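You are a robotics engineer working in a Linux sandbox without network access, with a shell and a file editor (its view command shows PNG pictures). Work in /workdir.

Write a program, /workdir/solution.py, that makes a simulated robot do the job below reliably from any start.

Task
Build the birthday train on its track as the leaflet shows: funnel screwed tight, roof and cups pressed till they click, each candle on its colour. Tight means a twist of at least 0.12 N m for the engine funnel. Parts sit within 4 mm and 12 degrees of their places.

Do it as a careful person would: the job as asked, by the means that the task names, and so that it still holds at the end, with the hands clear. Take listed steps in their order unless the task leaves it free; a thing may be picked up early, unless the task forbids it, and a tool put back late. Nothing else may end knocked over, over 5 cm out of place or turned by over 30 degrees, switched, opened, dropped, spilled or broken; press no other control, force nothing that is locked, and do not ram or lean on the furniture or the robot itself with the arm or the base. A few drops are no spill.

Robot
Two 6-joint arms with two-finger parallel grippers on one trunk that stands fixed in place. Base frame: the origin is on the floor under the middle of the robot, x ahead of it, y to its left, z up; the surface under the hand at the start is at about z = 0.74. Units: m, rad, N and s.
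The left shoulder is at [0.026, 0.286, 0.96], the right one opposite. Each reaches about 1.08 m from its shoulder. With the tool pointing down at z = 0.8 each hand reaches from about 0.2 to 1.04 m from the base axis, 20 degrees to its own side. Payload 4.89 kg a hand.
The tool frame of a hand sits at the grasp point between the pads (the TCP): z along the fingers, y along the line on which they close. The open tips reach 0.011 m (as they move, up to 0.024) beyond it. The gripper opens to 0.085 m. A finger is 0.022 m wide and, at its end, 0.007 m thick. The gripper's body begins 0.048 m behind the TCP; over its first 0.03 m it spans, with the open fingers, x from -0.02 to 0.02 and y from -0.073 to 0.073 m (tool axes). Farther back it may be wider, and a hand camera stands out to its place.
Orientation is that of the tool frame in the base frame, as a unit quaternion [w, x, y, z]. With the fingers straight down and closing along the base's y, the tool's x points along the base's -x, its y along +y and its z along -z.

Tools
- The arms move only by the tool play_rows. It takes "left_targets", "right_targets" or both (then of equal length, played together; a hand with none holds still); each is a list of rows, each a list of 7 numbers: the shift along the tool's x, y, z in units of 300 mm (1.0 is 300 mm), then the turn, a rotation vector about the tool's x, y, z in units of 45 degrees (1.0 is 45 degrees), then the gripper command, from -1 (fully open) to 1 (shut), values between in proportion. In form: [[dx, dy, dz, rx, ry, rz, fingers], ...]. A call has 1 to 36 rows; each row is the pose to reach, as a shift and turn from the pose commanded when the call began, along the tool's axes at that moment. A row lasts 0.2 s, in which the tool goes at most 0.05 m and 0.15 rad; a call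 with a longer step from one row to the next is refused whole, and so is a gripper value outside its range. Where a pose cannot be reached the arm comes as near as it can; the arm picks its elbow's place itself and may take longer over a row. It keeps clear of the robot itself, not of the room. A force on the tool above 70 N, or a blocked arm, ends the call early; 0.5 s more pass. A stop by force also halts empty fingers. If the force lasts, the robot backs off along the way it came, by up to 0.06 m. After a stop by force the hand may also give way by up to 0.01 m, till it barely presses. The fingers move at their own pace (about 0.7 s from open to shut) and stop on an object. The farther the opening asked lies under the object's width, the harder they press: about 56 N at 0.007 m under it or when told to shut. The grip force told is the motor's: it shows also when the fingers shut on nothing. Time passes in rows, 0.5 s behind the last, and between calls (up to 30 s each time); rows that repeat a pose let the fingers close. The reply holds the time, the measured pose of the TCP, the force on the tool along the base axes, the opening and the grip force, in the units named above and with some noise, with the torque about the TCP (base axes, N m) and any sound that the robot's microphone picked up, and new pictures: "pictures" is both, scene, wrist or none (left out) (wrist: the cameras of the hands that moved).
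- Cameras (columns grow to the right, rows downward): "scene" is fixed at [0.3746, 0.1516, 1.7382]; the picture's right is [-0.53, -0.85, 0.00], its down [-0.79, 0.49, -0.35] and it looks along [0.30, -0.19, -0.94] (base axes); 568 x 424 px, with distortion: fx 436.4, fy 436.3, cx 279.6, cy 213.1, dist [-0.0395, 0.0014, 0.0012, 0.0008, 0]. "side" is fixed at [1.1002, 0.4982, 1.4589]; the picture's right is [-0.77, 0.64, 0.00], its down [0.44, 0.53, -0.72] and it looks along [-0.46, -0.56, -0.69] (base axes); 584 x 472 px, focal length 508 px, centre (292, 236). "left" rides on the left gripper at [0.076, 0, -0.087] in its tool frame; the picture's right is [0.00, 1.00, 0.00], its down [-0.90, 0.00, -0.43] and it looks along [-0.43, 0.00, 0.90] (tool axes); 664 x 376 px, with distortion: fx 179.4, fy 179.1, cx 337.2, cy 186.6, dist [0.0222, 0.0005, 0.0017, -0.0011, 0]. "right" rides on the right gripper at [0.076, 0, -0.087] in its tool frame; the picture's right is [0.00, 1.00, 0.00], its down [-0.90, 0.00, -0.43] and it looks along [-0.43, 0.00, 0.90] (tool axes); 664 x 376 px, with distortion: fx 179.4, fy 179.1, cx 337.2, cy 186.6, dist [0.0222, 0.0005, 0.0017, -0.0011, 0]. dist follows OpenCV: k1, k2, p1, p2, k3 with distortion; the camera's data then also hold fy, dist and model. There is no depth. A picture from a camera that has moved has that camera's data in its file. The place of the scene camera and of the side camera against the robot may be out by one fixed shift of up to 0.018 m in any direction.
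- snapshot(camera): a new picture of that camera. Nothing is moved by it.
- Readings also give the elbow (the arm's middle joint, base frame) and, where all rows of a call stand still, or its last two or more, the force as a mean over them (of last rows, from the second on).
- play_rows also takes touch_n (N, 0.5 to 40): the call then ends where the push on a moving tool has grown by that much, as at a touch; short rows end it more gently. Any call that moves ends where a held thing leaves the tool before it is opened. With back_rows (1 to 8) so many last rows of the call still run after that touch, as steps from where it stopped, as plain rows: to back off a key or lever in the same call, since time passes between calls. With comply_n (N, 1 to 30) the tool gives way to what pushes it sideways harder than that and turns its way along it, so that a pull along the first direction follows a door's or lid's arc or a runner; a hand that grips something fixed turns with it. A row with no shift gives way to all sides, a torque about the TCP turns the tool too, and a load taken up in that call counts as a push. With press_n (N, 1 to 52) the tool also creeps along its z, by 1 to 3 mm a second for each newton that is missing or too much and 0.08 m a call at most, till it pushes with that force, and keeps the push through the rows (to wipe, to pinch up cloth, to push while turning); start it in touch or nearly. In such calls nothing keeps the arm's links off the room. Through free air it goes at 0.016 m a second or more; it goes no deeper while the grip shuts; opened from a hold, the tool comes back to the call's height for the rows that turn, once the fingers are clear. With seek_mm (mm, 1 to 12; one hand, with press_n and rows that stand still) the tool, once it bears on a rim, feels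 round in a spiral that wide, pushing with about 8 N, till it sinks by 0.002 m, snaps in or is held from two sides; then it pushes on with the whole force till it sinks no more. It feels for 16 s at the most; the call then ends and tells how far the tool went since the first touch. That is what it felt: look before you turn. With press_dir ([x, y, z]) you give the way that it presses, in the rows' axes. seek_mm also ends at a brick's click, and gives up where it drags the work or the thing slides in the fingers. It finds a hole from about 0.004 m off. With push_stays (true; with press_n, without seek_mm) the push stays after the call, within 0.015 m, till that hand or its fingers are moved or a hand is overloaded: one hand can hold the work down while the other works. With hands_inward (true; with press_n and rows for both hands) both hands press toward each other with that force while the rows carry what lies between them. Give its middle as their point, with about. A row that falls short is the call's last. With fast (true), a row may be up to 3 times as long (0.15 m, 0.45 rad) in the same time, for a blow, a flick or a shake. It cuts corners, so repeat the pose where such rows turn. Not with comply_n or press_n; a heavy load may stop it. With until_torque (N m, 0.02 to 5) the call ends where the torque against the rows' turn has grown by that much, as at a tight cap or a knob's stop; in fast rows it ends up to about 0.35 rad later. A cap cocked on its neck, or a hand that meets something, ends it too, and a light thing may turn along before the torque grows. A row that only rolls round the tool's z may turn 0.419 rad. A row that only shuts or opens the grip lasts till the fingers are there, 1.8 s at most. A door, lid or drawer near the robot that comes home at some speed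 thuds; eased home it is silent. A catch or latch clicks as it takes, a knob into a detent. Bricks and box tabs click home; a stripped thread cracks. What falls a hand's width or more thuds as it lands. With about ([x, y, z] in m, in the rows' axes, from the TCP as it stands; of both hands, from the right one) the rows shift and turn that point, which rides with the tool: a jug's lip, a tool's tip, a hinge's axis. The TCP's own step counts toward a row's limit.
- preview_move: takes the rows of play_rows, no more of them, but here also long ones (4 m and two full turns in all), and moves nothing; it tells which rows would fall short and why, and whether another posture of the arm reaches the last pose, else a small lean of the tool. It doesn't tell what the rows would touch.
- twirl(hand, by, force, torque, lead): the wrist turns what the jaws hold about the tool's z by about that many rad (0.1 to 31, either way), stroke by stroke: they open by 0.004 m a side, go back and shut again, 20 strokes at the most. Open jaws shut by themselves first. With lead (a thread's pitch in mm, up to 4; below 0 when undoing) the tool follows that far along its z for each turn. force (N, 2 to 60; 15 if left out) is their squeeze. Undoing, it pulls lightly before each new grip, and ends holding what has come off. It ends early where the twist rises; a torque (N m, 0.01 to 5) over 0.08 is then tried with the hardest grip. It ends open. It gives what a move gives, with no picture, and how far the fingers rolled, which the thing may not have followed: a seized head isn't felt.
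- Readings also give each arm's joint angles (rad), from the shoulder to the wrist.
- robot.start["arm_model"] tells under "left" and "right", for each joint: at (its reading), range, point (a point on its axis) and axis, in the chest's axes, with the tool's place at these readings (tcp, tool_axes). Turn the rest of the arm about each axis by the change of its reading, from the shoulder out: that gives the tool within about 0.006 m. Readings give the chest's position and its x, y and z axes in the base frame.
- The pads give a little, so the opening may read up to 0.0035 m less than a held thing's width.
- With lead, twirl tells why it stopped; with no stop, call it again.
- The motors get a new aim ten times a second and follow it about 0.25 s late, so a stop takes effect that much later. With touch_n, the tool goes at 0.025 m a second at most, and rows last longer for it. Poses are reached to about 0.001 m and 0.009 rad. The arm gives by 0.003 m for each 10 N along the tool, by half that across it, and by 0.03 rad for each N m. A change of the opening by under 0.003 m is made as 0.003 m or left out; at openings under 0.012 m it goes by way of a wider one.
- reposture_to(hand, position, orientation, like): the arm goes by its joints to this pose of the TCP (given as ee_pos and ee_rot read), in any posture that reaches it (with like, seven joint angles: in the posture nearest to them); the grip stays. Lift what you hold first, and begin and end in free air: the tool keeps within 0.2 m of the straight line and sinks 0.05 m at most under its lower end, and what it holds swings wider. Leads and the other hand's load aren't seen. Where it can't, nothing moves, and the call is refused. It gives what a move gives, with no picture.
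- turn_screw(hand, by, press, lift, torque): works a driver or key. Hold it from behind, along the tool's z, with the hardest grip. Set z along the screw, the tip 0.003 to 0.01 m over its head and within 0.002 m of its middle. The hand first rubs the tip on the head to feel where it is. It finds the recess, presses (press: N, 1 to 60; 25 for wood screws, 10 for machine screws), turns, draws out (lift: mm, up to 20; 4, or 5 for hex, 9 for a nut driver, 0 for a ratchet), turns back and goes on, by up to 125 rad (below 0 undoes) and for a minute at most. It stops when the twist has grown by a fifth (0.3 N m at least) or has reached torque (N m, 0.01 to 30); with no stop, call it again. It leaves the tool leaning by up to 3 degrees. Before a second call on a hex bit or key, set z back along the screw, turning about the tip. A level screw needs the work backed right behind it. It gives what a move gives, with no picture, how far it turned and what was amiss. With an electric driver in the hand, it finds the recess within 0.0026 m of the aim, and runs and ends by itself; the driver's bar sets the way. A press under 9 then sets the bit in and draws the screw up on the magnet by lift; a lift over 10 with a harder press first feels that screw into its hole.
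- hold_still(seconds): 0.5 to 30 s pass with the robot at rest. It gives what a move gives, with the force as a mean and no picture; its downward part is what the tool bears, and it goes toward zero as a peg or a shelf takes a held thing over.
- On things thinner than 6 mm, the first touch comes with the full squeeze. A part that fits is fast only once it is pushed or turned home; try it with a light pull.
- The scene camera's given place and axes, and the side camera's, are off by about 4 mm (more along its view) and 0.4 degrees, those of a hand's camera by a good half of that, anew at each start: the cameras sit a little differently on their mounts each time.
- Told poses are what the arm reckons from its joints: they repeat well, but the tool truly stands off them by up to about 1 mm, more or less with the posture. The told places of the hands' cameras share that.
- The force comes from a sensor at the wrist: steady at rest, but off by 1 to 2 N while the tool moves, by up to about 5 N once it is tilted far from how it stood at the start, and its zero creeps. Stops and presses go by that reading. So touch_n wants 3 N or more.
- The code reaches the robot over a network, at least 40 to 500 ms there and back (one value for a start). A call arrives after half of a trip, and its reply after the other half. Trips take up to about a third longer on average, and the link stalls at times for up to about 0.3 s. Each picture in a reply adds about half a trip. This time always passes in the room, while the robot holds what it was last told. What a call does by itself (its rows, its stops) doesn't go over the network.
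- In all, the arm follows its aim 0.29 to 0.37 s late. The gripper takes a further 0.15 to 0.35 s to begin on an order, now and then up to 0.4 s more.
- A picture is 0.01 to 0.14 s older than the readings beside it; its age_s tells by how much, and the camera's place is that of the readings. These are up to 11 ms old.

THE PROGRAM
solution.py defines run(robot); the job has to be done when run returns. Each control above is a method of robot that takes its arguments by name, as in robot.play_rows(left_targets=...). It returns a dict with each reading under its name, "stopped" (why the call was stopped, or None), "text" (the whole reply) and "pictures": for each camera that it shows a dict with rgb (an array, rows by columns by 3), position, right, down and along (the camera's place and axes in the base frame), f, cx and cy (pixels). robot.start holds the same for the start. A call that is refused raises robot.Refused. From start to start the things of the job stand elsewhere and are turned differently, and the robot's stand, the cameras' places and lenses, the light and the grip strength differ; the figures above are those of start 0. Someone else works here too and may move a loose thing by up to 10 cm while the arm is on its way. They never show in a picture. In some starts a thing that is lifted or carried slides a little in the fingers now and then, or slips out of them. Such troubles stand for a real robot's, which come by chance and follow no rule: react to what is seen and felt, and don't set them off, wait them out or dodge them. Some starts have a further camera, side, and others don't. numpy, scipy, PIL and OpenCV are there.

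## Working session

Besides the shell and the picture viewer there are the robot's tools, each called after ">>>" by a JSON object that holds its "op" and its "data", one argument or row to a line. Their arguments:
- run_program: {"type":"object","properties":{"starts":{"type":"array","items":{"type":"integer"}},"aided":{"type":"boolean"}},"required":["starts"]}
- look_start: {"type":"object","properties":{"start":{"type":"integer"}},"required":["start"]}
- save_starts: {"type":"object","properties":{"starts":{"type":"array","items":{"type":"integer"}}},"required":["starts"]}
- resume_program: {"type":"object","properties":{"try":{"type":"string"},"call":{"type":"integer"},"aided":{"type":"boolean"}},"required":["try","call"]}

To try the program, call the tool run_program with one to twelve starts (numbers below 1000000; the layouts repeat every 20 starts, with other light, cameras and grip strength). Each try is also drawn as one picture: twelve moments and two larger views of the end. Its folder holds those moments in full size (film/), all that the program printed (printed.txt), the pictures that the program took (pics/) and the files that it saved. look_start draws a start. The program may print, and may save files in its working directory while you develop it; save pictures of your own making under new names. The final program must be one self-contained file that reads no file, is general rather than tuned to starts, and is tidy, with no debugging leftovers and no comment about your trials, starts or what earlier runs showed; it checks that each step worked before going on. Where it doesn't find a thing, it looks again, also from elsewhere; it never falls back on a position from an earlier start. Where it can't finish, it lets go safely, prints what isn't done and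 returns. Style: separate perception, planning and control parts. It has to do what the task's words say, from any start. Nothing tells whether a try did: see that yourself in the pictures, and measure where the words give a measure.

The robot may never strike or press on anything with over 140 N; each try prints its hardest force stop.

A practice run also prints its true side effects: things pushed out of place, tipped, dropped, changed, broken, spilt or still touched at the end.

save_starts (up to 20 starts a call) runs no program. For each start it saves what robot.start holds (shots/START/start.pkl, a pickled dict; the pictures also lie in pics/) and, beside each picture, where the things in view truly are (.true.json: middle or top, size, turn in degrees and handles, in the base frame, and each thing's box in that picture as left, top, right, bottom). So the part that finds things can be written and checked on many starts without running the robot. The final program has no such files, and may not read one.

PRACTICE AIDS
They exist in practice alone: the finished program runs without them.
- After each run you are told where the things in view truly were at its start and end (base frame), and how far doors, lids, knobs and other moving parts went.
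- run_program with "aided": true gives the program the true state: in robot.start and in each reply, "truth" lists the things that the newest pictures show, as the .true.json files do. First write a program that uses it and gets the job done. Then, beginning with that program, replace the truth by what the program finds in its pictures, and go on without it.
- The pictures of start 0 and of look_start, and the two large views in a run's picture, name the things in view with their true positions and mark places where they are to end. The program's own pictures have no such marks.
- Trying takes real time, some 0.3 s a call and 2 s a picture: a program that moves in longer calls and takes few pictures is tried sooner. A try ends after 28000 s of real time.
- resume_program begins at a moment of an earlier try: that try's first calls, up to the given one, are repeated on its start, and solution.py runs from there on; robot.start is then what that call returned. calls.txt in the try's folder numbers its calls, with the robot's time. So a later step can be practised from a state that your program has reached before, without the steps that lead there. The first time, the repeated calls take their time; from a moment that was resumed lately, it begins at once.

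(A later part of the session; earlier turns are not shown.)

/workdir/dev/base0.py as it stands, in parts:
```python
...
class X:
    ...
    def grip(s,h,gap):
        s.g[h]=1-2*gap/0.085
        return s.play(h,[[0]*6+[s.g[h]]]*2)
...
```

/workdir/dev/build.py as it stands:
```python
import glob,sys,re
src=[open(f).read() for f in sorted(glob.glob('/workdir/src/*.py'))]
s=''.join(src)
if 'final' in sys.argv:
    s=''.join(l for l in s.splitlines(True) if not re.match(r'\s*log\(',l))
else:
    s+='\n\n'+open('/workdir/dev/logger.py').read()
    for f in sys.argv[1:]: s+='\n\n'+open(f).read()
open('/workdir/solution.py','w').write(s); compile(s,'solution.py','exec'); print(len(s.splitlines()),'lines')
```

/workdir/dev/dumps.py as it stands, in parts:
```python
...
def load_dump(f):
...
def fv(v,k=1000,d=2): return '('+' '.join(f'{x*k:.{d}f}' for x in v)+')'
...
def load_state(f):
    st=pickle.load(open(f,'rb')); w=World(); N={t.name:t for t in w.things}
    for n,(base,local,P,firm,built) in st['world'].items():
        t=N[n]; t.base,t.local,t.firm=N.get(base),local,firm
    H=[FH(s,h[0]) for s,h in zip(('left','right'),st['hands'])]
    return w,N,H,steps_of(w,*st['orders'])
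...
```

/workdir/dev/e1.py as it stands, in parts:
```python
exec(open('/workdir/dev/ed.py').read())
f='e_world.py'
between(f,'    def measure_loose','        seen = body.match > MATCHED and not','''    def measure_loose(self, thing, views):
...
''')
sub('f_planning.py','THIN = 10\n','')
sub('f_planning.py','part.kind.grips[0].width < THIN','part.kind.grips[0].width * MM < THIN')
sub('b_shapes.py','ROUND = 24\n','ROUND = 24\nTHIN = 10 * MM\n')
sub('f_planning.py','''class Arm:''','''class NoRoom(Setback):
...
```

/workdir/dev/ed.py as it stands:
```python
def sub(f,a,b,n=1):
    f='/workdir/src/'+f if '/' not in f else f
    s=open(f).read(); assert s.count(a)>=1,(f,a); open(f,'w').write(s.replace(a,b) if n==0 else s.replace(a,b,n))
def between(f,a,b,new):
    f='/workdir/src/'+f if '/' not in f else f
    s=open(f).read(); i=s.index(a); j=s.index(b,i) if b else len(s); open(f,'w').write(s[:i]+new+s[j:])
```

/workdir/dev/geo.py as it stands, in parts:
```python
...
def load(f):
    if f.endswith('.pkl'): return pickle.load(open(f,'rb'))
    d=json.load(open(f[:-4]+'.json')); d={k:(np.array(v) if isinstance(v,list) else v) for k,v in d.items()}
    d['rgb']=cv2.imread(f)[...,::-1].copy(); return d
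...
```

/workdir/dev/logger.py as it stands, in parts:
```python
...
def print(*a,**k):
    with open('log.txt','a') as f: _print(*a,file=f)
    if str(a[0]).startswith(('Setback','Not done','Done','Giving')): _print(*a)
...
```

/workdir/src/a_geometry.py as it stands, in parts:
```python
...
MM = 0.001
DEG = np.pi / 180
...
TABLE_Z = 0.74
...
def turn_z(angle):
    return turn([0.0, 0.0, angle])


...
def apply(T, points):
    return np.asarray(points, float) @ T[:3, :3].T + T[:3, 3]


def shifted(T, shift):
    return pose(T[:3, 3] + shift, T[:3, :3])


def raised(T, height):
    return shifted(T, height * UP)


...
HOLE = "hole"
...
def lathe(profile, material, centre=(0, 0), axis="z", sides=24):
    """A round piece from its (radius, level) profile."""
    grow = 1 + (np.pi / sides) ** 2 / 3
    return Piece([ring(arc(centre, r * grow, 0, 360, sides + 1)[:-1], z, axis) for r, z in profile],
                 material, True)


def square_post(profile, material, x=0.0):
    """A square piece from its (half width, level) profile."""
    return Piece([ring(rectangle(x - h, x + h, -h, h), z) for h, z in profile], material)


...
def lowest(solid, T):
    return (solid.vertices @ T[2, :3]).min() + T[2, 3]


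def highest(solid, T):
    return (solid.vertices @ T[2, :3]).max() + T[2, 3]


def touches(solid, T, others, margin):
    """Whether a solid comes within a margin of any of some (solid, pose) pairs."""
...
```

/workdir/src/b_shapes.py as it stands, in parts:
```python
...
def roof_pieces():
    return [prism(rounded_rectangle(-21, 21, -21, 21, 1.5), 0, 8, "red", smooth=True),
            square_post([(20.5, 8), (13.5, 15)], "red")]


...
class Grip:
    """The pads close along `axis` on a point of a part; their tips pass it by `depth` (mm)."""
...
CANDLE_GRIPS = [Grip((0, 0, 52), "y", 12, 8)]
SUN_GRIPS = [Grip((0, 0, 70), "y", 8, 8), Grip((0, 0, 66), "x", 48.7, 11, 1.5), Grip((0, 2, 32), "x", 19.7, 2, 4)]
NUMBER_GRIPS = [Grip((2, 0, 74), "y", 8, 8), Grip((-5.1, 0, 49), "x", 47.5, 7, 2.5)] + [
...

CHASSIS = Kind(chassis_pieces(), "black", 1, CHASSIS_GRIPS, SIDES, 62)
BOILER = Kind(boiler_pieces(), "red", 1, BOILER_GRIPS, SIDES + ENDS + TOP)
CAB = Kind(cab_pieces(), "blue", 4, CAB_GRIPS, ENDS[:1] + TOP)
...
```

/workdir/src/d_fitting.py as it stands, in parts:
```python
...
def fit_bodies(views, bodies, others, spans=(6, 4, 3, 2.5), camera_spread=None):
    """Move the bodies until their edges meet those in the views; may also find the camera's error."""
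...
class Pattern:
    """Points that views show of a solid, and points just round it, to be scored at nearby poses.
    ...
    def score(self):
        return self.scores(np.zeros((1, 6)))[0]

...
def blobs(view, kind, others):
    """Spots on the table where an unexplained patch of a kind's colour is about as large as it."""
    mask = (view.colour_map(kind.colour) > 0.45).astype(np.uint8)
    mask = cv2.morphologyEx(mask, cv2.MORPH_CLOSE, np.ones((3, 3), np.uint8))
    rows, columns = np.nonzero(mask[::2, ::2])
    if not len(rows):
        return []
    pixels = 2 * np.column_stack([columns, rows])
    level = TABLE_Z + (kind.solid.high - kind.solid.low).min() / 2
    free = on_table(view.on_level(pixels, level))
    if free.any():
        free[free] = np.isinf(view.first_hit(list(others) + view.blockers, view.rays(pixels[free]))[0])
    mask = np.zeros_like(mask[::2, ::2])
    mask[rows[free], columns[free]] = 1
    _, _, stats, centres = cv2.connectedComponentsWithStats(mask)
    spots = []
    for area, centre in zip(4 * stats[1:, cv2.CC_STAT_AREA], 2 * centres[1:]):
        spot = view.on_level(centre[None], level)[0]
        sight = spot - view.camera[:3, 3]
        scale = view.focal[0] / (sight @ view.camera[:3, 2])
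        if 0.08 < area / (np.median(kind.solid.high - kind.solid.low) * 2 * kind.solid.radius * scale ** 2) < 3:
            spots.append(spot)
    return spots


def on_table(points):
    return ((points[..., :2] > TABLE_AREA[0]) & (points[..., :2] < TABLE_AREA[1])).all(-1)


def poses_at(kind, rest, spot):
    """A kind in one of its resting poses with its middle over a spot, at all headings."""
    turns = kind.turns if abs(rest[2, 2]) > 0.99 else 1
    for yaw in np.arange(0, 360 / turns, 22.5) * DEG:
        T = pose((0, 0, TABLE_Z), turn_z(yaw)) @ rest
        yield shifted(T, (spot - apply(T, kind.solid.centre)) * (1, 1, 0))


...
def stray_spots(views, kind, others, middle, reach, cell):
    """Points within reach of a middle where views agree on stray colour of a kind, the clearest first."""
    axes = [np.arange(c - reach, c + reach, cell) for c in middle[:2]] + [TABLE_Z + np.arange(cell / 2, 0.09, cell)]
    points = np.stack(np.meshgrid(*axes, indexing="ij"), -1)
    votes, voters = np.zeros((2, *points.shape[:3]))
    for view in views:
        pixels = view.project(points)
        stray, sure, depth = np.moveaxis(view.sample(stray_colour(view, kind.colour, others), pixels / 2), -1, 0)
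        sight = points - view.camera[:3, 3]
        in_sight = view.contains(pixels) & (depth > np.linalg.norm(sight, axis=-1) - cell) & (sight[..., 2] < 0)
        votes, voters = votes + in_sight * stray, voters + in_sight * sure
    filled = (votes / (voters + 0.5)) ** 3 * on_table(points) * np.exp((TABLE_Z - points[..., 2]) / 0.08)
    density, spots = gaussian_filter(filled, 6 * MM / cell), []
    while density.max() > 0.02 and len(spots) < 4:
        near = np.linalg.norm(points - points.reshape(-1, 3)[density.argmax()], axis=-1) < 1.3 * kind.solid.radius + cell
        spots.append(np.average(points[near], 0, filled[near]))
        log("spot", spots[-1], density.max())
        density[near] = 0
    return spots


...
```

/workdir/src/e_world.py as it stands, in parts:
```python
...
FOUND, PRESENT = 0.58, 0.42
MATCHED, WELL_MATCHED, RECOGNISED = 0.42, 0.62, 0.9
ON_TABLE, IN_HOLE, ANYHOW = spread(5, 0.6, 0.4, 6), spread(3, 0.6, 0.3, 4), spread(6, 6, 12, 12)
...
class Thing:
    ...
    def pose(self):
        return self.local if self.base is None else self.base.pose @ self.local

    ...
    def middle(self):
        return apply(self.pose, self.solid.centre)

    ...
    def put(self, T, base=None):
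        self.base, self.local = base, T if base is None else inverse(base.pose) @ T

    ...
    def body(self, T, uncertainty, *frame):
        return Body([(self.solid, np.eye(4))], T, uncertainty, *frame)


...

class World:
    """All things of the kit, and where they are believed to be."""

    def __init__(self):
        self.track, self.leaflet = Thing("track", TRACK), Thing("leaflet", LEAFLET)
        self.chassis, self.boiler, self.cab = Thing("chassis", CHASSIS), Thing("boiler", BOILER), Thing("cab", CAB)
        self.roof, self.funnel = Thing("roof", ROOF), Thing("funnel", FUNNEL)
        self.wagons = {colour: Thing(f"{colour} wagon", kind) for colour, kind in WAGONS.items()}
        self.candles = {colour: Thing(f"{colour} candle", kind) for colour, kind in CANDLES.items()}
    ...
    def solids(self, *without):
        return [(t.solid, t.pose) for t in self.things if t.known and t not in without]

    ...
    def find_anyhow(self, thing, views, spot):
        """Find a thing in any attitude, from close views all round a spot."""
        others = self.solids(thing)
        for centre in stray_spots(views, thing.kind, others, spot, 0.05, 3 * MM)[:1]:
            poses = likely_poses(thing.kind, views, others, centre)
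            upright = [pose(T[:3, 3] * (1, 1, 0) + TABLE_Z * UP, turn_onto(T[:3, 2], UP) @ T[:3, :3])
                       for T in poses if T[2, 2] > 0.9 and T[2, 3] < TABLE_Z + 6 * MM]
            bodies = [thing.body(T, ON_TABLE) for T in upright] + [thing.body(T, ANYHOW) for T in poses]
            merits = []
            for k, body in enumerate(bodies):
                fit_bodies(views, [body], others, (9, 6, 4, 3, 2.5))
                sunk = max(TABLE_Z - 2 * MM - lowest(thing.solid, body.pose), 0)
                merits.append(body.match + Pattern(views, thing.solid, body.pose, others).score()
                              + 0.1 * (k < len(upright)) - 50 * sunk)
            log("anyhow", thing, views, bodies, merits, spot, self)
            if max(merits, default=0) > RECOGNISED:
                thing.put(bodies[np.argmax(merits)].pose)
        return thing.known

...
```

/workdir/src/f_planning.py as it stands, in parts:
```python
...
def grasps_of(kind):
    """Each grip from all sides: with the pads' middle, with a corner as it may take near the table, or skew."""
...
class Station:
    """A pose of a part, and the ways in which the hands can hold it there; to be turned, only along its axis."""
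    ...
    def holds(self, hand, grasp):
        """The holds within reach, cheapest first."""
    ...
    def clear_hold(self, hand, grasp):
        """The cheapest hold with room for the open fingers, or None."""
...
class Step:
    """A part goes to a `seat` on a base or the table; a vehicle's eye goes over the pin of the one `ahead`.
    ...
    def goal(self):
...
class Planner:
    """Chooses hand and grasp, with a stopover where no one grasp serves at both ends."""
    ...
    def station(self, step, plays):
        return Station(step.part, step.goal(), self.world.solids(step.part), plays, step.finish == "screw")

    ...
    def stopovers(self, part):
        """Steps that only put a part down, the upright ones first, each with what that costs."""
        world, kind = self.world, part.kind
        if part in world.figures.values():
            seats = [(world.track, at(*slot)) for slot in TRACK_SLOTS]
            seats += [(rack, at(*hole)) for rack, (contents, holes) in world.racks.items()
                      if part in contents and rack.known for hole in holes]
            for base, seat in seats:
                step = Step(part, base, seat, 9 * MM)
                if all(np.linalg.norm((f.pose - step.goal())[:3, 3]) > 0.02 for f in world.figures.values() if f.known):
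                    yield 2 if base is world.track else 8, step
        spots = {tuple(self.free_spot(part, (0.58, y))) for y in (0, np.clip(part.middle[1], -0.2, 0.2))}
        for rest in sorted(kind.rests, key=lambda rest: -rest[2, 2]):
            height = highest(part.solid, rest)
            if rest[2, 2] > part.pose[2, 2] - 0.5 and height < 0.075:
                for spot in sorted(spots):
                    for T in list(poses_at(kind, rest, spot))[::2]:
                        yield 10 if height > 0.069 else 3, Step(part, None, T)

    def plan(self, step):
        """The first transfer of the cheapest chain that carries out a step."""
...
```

View /workdir/view/a.png

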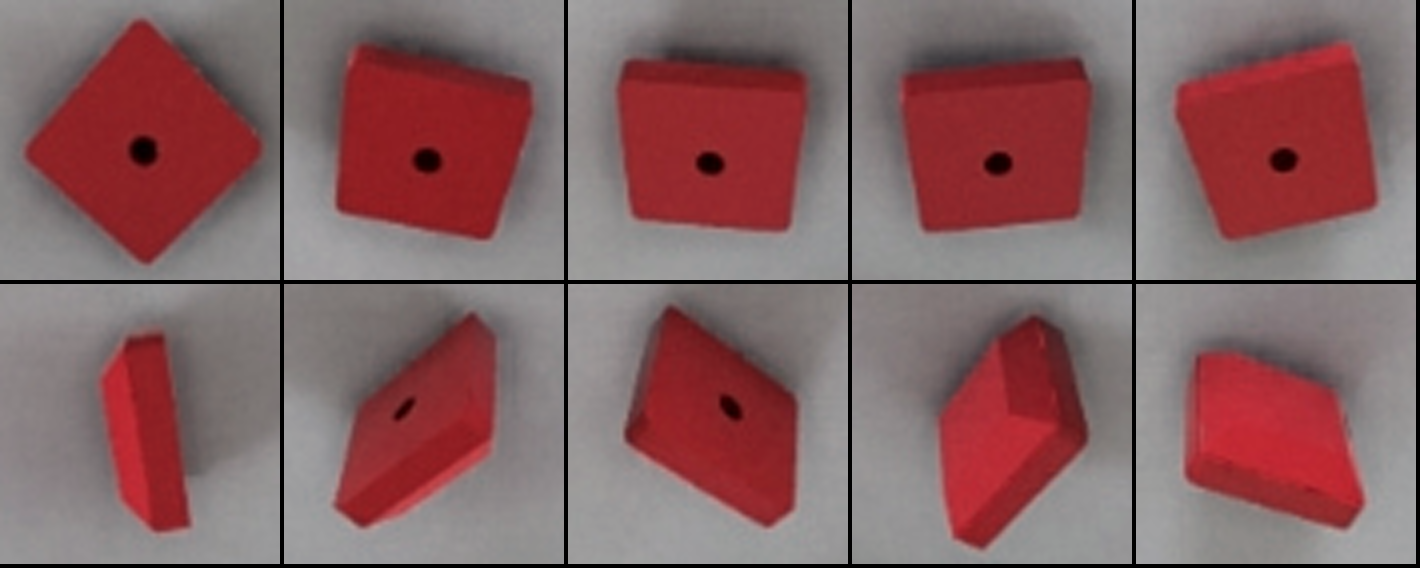

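```bash
cd /workdir && export OMP_NUM_THREADS=1 && cp -r src old/v20 && cat > /tmp/p1.py <<'E'
exec(open('/workdir/dev/ed.py').read())
sub('b_shapes.py','''            square_post([(20.5, 8), (13.5, 15)], "red")]''','''            square_post([(20.5, 8), (13.5, 15)], "red"),
            lathe([(3.4, 0), (3.4, 7.5)], HOLE, sides=12)]''')
sub('e_world.py','0.42, 0.62, 0.9','0.42, 0.62, 1.15')
between('e_world.py','            merits = []\n','            log("anyhow"','''            for body in bodies:
                fit_bodies(views, [body], others, (9, 6, 4, 3, 2.5))
            merits = [merit_of(body, views, others) + 0.1 * (k < len(upright)) for k, body in enumerate(bodies)]
''')
sub('e_world.py','''class World:''','''def merit_of(body, views, others):
    """How well edges and colours bear out a loose body, less a penalty if it floats or is sunk in the table."""
    solid = body.members[0][0]
    height = lowest(solid, body.pose) - TABLE_Z
    floats = height > 3 * MM and not touches(solid, body.pose, others, 3 * MM)
    return body.match + Pattern(views, solid, body.pose, others).score() - 0.3 * floats - 50 * max(-height - 2 * MM, 0)


class World:''')
between('d_fitting.py','    filled = (votes','    return spots\n\n\ndef attitudes','''    away = np.linalg.norm(points[..., :2] - middle[:2], axis=-1) / reach
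    filled = (votes / (voters + 0.5)) ** 3 * on_table(points) * np.exp((TABLE_Z - points[..., 2]) / 0.08 - away ** 2)
    spots = []
    while len(spots) < 4 and (density := gaussian_filter(filled, 6 * MM / cell)).max() > 0.015:
        peak = points.reshape(-1, 3)[density.argmax()]
        near = np.linalg.norm(points - peak, axis=-1) < 1.3 * kind.solid.radius + cell
        spots.append(np.average(points[near], 0, filled[near] + 1e-9))
        log("spot", spots[-1], density.max())
        filled[np.linalg.norm(points - spots[-1], axis=-1) < 1.3 * kind.solid.radius + cell] = filled[near] = 0
''')
E
python /tmp/p1.py && cat > /tmp/r2.py <<'E'
exec(open('/workdir/dev/dumps.py').read())
def log(what,*a):
    if what=='anyhow':
        t,views,bodies,merits,spot,world=a; o=np.argsort(merits)[::-1]
        print('  anyhow',t.name,*['%.2f/%.2f up%.2f'%(merits[k],bodies[k].match,bodies[k].pose[2,2]) for k in o[:4]],flush=True)
    if what=='spot': print('   spot',fv(a[0],1,3),'%.3f'%a[1])
for f in sys.argv[1:]:
    d=pickle.load(open(f,'rb')); w,N,views,_=load_dump(f); name,spot,P=d['extra']
    print(f,name,fv(apply(P,N[name].solid.centre),1,3)); stray_spots(views,N[name].kind,w.solids(N[name]),spot+(.03,.05,0),.2,.004)
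    w.find_anyhow(N[name],views,spot)
E
python /tmp/r2.py runs/020_start10/d050_anyhow_284.pkl runs/020_start10/d004_anyhow_50.pkl runs/020_start2/d0{33,80,90,92}_anyhow*
```

```text
runs/020_start10/d050_anyhow_284.pkl roof (0.587 0.258 0.747)
   spot (0.587 0.258 0.754) 0.637
   spot (0.587 0.258 0.754) 0.666
  anyhow roof 1.91/0.98 up-1.00 1.60/0.98 up1.00 1.13/0.47 up0.91 1.08/0.39 up0.83
runs/020_start10/d004_anyhow_50.pkl chassis (0.622 0.179 0.756)
   spot (0.646 0.180 0.759) 0.273
   spot (0.759 0.286 0.755) 0.223
   spot (0.738 0.397 0.764) 0.051
   spot (0.681 0.058 0.757) 0.043
   spot (0.642 0.180 0.760) 0.278
  anyhow chassis 1.65/0.86 up-0.39 1.12/0.57 up-0.39 0.85/0.39 up0.38 0.84/0.35 up0.15
runs/020_start2/d033_anyhow_190.pkl boiler (0.600 0.120 0.758)
   spot (0.600 0.121 0.757) 0.590
   spot (0.599 0.120 0.757) 0.620
  anyhow boiler 1.73/0.79 up1.00 1.62/0.78 up1.00 1.35/0.67 up-0.57 1.35/0.64 up-0.57
runs/020_start2/d080_anyhow_420.pkl cup 1 (0.655 -0.079 0.750)
   spot (0.662 -0.081 0.755) 0.137
   spot (0.710 -0.115 0.765) 0.087
   spot (0.715 -0.196 0.772) 0.035
   spot (0.764 -0.101 0.763) 0.027
   spot (0.662 -0.081 0.755) 0.146
   spot (0.702 -0.114 0.766) 0.029
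  anyhow cup 1 1.77/0.81 up1.00 1.64/0.78 up1.00 1.64/0.78 up1.00 1.36/0.62 up-0.68
runs/020_start2/d090_anyhow_485.pkl cup 3 (0.760 -0.234 0.752)
   spot (0.707 -0.114 0.762) 0.083
   spot (0.765 -0.221 0.762) 0.068
   spot (0.764 -0.261 0.763) 0.045
   spot (0.764 -0.186 0.764) 0.039
   spot (0.762 -0.212 0.766) 0.033
   spot (0.724 -0.200 0.770) 0.032
   spot (0.739 -0.215 0.793) 0.017
  anyhow cup 3 1.15/0.63 up0.36 0.91/0.41 up-0.63 0.83/0.36 up-0.69 0.75/0.32 up0.69
runs/020_start2/d092_anyhow_499.pkl cup 3 (0.708 -0.112 0.764)
   spot (0.709 -0.114 0.764) 0.080
   spot (0.725 -0.198 0.772) 0.034
   spot (0.763 -0.122 0.763) 0.034
   spot (0.765 -0.184 0.762) 0.029
   spot (0.708 -0.114 0.764) 0.081
  anyhow cup 3 1.29/0.77 up0.62 1.00/0.52 up0.47 0.94/0.47 up-0.76 0.89/0.46 up-0.80
```

```bash
cd /workdir && export OMP_NUM_THREADS=1 && sed -i 's/0.42, 0.62, 1.15/0.42, 0.62, 1.25/' src/e_world.py && cat > /tmp/r3.py <<'E'
exec(open('/workdir/dev/dumps.py').read())
import collections
f=min(glob.glob('runs/019_start21/state*.pkl'),key=lambda f:int(f.split('state')[1][:-4]))
for k in (17,18):
  w,N,H,steps=load_state(f); P=Planner(w,H)
  for s in steps[:k]: s.part.put(s.goal(),s.base)
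  s=steps[k]; t=s.part
  for ri in range(1,len(t.kind.rests)):
    for yaw in (0,90,180,270):
        T=pose((0,0,.74),turn_z(yaw*DEG))@t.kind.rests[ri]; T=shifted(T,(np.array([.55,0,0])-apply(T,t.solid.centre))*(1,1,0)); t.put(T)
        src=Station(t,T,w.solids(t),P.TAKING); tg=P.station(s,P.LEAVING); C=collections.Counter()
        so=[(e,st,P.station(st,P.TAKING)) for e,st in P.stopovers(t) if st.base]
        for g in grasps_of(t.kind):
            if g.penalty>15: break
            for h in H:
                if src.holds(h,g) and g.is_sound and src.clear_hold(h,g):
                    key=(g.grip.point,g.grip.axis); C[key,'pick']+=1
                    if tg.holds(h,g): C[key,'reach']+=1
                    if tg.clear_hold(h,g): C[key,'place']+=1
                    for e,st,stn in so:
                        if stn.clear_hold(h,g): C[key,st.base.name]+=1
        print(t.name,ri,yaw,dict(C),flush=True)
E
python /tmp/r3.py
```

```text
number 1 0 {(((0, -2, 22), 'x'), 'pick'): 60, (((-5.1, 0, 49), 'x'), 'pick'): 8, (((0, -2, 22), 'x'), 'reach'): 8}
number 1 90 {(((0, -2, 22), 'x'), 'pick'): 46, (((-5.1, 0, 49), 'x'), 'pick'): 8, (((0, -2, 22), 'x'), 'reach'): 3}
number 1 180 {(((0, -2, 22), 'x'), 'pick'): 60, (((-5.1, 0, 49), 'x'), 'pick'): 8, (((0, -2, 22), 'x'), 'reach'): 9}
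number 1 270 {(((0, -2, 22), 'x'), 'pick'): 52, (((-5.1, 0, 49), 'x'), 'pick'): 8, (((0, -2, 22), 'x'), 'reach'): 9}
number 2 0 {(((0, 2, 22), 'x'), 'pick'): 60, (((-5.1, 0, 49), 'x'), 'pick'): 8}
number 2 90 {(((0, 2, 22), 'x'), 'pick'): 52, (((-5.1, 0, 49), 'x'), 'pick'): 8}
number 2 180 {(((0, 2, 22), 'x'), 'pick'): 60, (((-5.1, 0, 49), 'x'), 'pick'): 8}
number 2 270 {(((0, 2, 22), 'x'), 'pick'): 46, (((-5.1, 0, 49), 'x'), 'pick'): 8}
sun 1 0 {(((0, 2, 32), 'x'), 'pick'): 50, (((0, 0, 66), 'x'), 'pick'): 16, (((0, 2, 32), 'x'), 'reach'): 10}
sun 1 90 {(((0, 2, 32), 'x'), 'pick'): 40, (((0, 0, 66), 'x'), 'pick'): 16, (((0, 2, 32), 'x'), 'reach'): 3}
sun 1 180 {(((0, 2, 32), 'x'), 'pick'): 50, (((0, 0, 66), 'x'), 'pick'): 16, (((0, 2, 32), 'x'), 'reach'): 10}
sun 1 270 {(((0, 2, 32), 'x'), 'pick'): 44, (((0, 0, 66), 'x'), 'pick'): 16, (((0, 2, 32), 'x'), 'reach'): 11}
```

```bash
cd /workdir && export OMP_NUM_THREADS=1 && cat > /tmp/p2.py <<'E'
exec(open('/workdir/dev/ed.py').read())
between('b_shapes.py','SUN_GRIPS =','\nCHASSIS = Kind','''SUN_GRIPS = [Grip((0, 0, 70), "y", 8, 8), Grip((0, 0, 66), "x", 48.7, 11, 1.5)] + [
    Grip((0, 1.3, z), "x", 48.7, 2, 4) for z in (58.4, 74.2)]
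NUMBER_GRIPS = [Grip((2, 0, 74), "y", 8, 8), Grip((-5.1, 0, 49), "x", 47.5, 7, 2.5)] + [
    Grip((-5.1, y, 49), "x", 47.5, 2, 4) for y in (-1.3, 1.3)]
''')
sub('f_planning.py','''                        yield 10 if height > 0.069 else 3, Step(part, None, T)''','''                        yield 10 if height > 0.069 else 3, Step(part, None, raised(T, 4 * MM * (rest[2, 2] < 0.98)))''')
E
python /tmp/p2.py && (python dev/t4.py fall 1 40 17 18 > /tmp/a1.txt & python dev/t4.py fall 2 64 9 10 11 12 13 14 15 16 > /tmp/a2.txt; wait; cat /tmp/a1.txt /tmp/a2.txt)
```

```text
0 9 number 1 [-0.127 -0.035] [0.831 0.19  0.744] 122 ['!!'] 0.6
1 0 sun 1 [-0.132 -0.064] [0.786 0.263 0.744] 15 ['!!'] 1.8
5 1 sun 1 [ 0.021 -0.094] [0.732 0.235 0.744] -1 ['!!'] 1.6
9 9 sun 1 [-0.127 -0.085] [0.782 0.189 0.744] -80 ['!!'] 1.2
10 5 number 1 [ 0.093 -0.045] [0.875 0.034 0.744] 28 ['!!'] 0.4
11 19 sun 1 [ 0.01  -0.027] [0.866 0.213 0.744] 8 ['!!'] 1.2
12 4 number 1 [-0.093 -0.056] [0.877 0.289 0.744] -116 ['!!'] 0.4
13 5 sun 1 [ 0.019 -0.052] [0.869 0.109 0.744] 171 ['!!'] 1.2
14 5 number 1 [ 0.161 -0.032] [ 0.888 -0.034  0.744] 2 ['!!'] 0.5
15 15 sun 1 [-0.066 -0.061] [0.769 0.188 0.744] 165 ['!!'] 1.6
25 7 sun 1 [ 0.075 -0.041] [0.869 0.063 0.744] -14 ['!!'] 1.4
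26 11 number 1 [ 0.01  -0.107] [0.813 0.267 0.744] -11 ['!!'] 1.7
28 8 number 1 [-0.088 -0.006] [0.928 0.216 0.744] 13 ['!!'] 0.4
29 17 sun 1 [-0.072 -0.141] [0.789 0.306 0.744] 21 ['!!'] 1.1
32 13 number 1 [ 0.053 -0.071] [0.784 0.258 0.744] 123 ['!!'] 0.5
37 8 sun 1 [-0.06  -0.005] [0.929 0.188 0.744] -160 ['!!'] 0.8
('number', np.int64(1)) n 9 ok 2 transfers 1.4 cpu 1.3 max 3.7
('number', np.int64(2)) n 2 ok 2 transfers 3.0 cpu 2.8 max 2.9
('sun', np.int64(1)) n 15 ok 6 transfers 1.3 cpu 2.0 max 3.6
12 13 pink candle 1 [ 0.585 -0.106] [ 0.73  -0.272  0.746] 105 ['!!'] 1.0
20 12 pink candle 1 [ 0.488 -0.097] [ 0.822 -0.393  0.746] 88 ['!!'] 0.5
23 18 purple candle 1 [ 0.506 -0.188] [ 0.758 -0.386  0.746] -84 ['!!'] 0.9
24 13 cup 1 3 [ 0.295 -0.179] [0.667 0.021 0.749] -112 ['ly27p0:0/0', 'ly27p4:60/31', 'ry27p0:21/9', 'ry27p0:35/30', 'ly27p0:0/0'] 26.5
28 3 pink candle 1 [ 0.346 -0.122] [ 0.765 -0.338  0.746] 96 ['!!'] 0.8
29 0 teal candle 1 [ 0.376 -0.196] [ 0.73  -0.259  0.746] -3 ['!!'] 1.3
39 6 purple candle 1 [ 0.487 -0.206] [ 0.832 -0.354  0.746] 9 ['!!'] 0.8
47 14 purple candle 1 [ 0.575 -0.191] [ 0.791 -0.398  0.746] -63 ['!!'] 0.8
54 14 yellow candle 1 [ 0.578 -0.149] [ 0.832 -0.406  0.746] 74 ['!!'] 0.6
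60 17 pink candle 1 [ 0.556 -0.142] [ 0.761 -0.321  0.746] 95 ['!!'] 0.9
63 18 purple candle 1 [ 0.502 -0.203] [ 0.742 -0.384  0.746] 72 ['!!'] 1.5
('candle', np.int64(1)) n 32 ok 22 transfers 1.2 cpu 1.7 max 4.1
('cup', np.int64(1)) n 13 ok 13 transfers 2.0 cpu 5.3 max 7.4
('cup', np.int64(2)) n 8 ok 8 transfers 3.0 cpu 11.0 max 13.2
('cup', np.int64(3)) n 11 ok 11 transfers 4.1 cpu 21.3 max 26.5
```

```bash
cd /workdir && export OMP_NUM_THREADS=1 && cat > /tmp/p3.py <<'E'
exec(open('/workdir/dev/ed.py').read())
between('b_shapes.py','SUN_GRIPS =','\nCHASSIS = Kind','''SUN_GRIPS = [Grip((0, 0, 70), "y", 8, 8), Grip((0, 0, 66), "x", 48.7, 11, 1.5)] + [
    Grip((0, 1.3, z), "x", width, 2, 4) for z, width in ((12, 19.7), (30, 19.7), (58.4, 48.7), (74.2, 48.7))]
NUMBER_GRIPS = [Grip((2, 0, 74), "y", 8, 8), Grip((-5.1, 0, 49), "x", 47.5, 7, 2.5)] + [
    Grip((x, y, z), "x", width, 2, 4) for x, z, width in ((0, 15, 19.3), (-5.1, 49, 47.5)) for y in (-1.3, 1.3)]
''')
between('f_planning.py','''            height = highest(part.solid, rest)''','''    def plan(self''','''            height, lying = highest(part.solid, rest), rest[2, 2] < 0.98
            if rest[2, 2] > part.pose[2, 2] - 0.5 and height < 0.075:
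                for spot in sorted(spots):
                    for T in list(poses_at(kind, rest, spot))[::2]:
                        yield 10 if height > 0.069 else 6 if lying else 3, Step(part, None, raised(T, 4 * MM * lying))

''')
E
python /tmp/p3.py && (python dev/t4.py fall 1 40 17 18 > /tmp/a1.txt & python dev/t4.py fall 2 40 9 10 11 12 > /tmp/a2.txt; wait; cat /tmp/a1.txt /tmp/a2.txt); python dev/build.py
```

```text
0 9 number 1 [-0.127 -0.035] [0.831 0.19  0.744] 122 ['!!'] 0.9
10 5 number 1 [ 0.093 -0.045] [0.875 0.034 0.744] 28 ['!!'] 3.0
11 19 sun 1 [ 0.01  -0.027] [0.866 0.213 0.744] 8 ['!!'] 1.8
12 4 number 1 [-0.093 -0.056] [0.877 0.289 0.744] -116 ['!!'] 0.7
14 5 number 1 [ 0.161 -0.032] [ 0.888 -0.034  0.744] 2 ['!!'] 0.8
25 7 sun 1 [ 0.075 -0.041] [0.869 0.063 0.744] -14 ['!!'] 2.1
26 11 number 1 [ 0.01  -0.107] [0.813 0.267 0.744] -11 ['!!'] 2.7
28 8 number 1 [-0.088 -0.006] [0.928 0.216 0.744] 13 ['!!'] 0.6
29 17 sun 1 [-0.072 -0.141] [0.789 0.306 0.744] 21 ['!!'] 1.7
37 8 sun 1 [-0.06  -0.005] [0.929 0.188 0.744] -160 ['!!'] 1.4
('number', np.int64(1)) n 9 ok 3 transfers 1.7 cpu 2.6 max 5.2
('number', np.int64(2)) n 2 ok 2 transfers 3.0 cpu 4.1 max 4.3
('sun', np.int64(1)) n 15 ok 11 transfers 1.7 cpu 4.2 max 5.7
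14 9 cup 3 3 [ 0.274 -0.157] [ 0.718 -0.214  0.749] 4 ['ry27p0:0/0', 'ry27p4:60/31', 'ry27p0:50/40', 'ry27p0:0/0'] 27.1
('cup', np.int64(1)) n 15 ok 15 transfers 2.0 cpu 3.5 max 5.0
('cup', np.int64(2)) n 9 ok 9 transfers 2.4 cpu 7.8 max 11.1
('cup', np.int64(3)) n 16 ok 16 transfers 3.1 cpu 18.1 max 27.1
2291 lines
```

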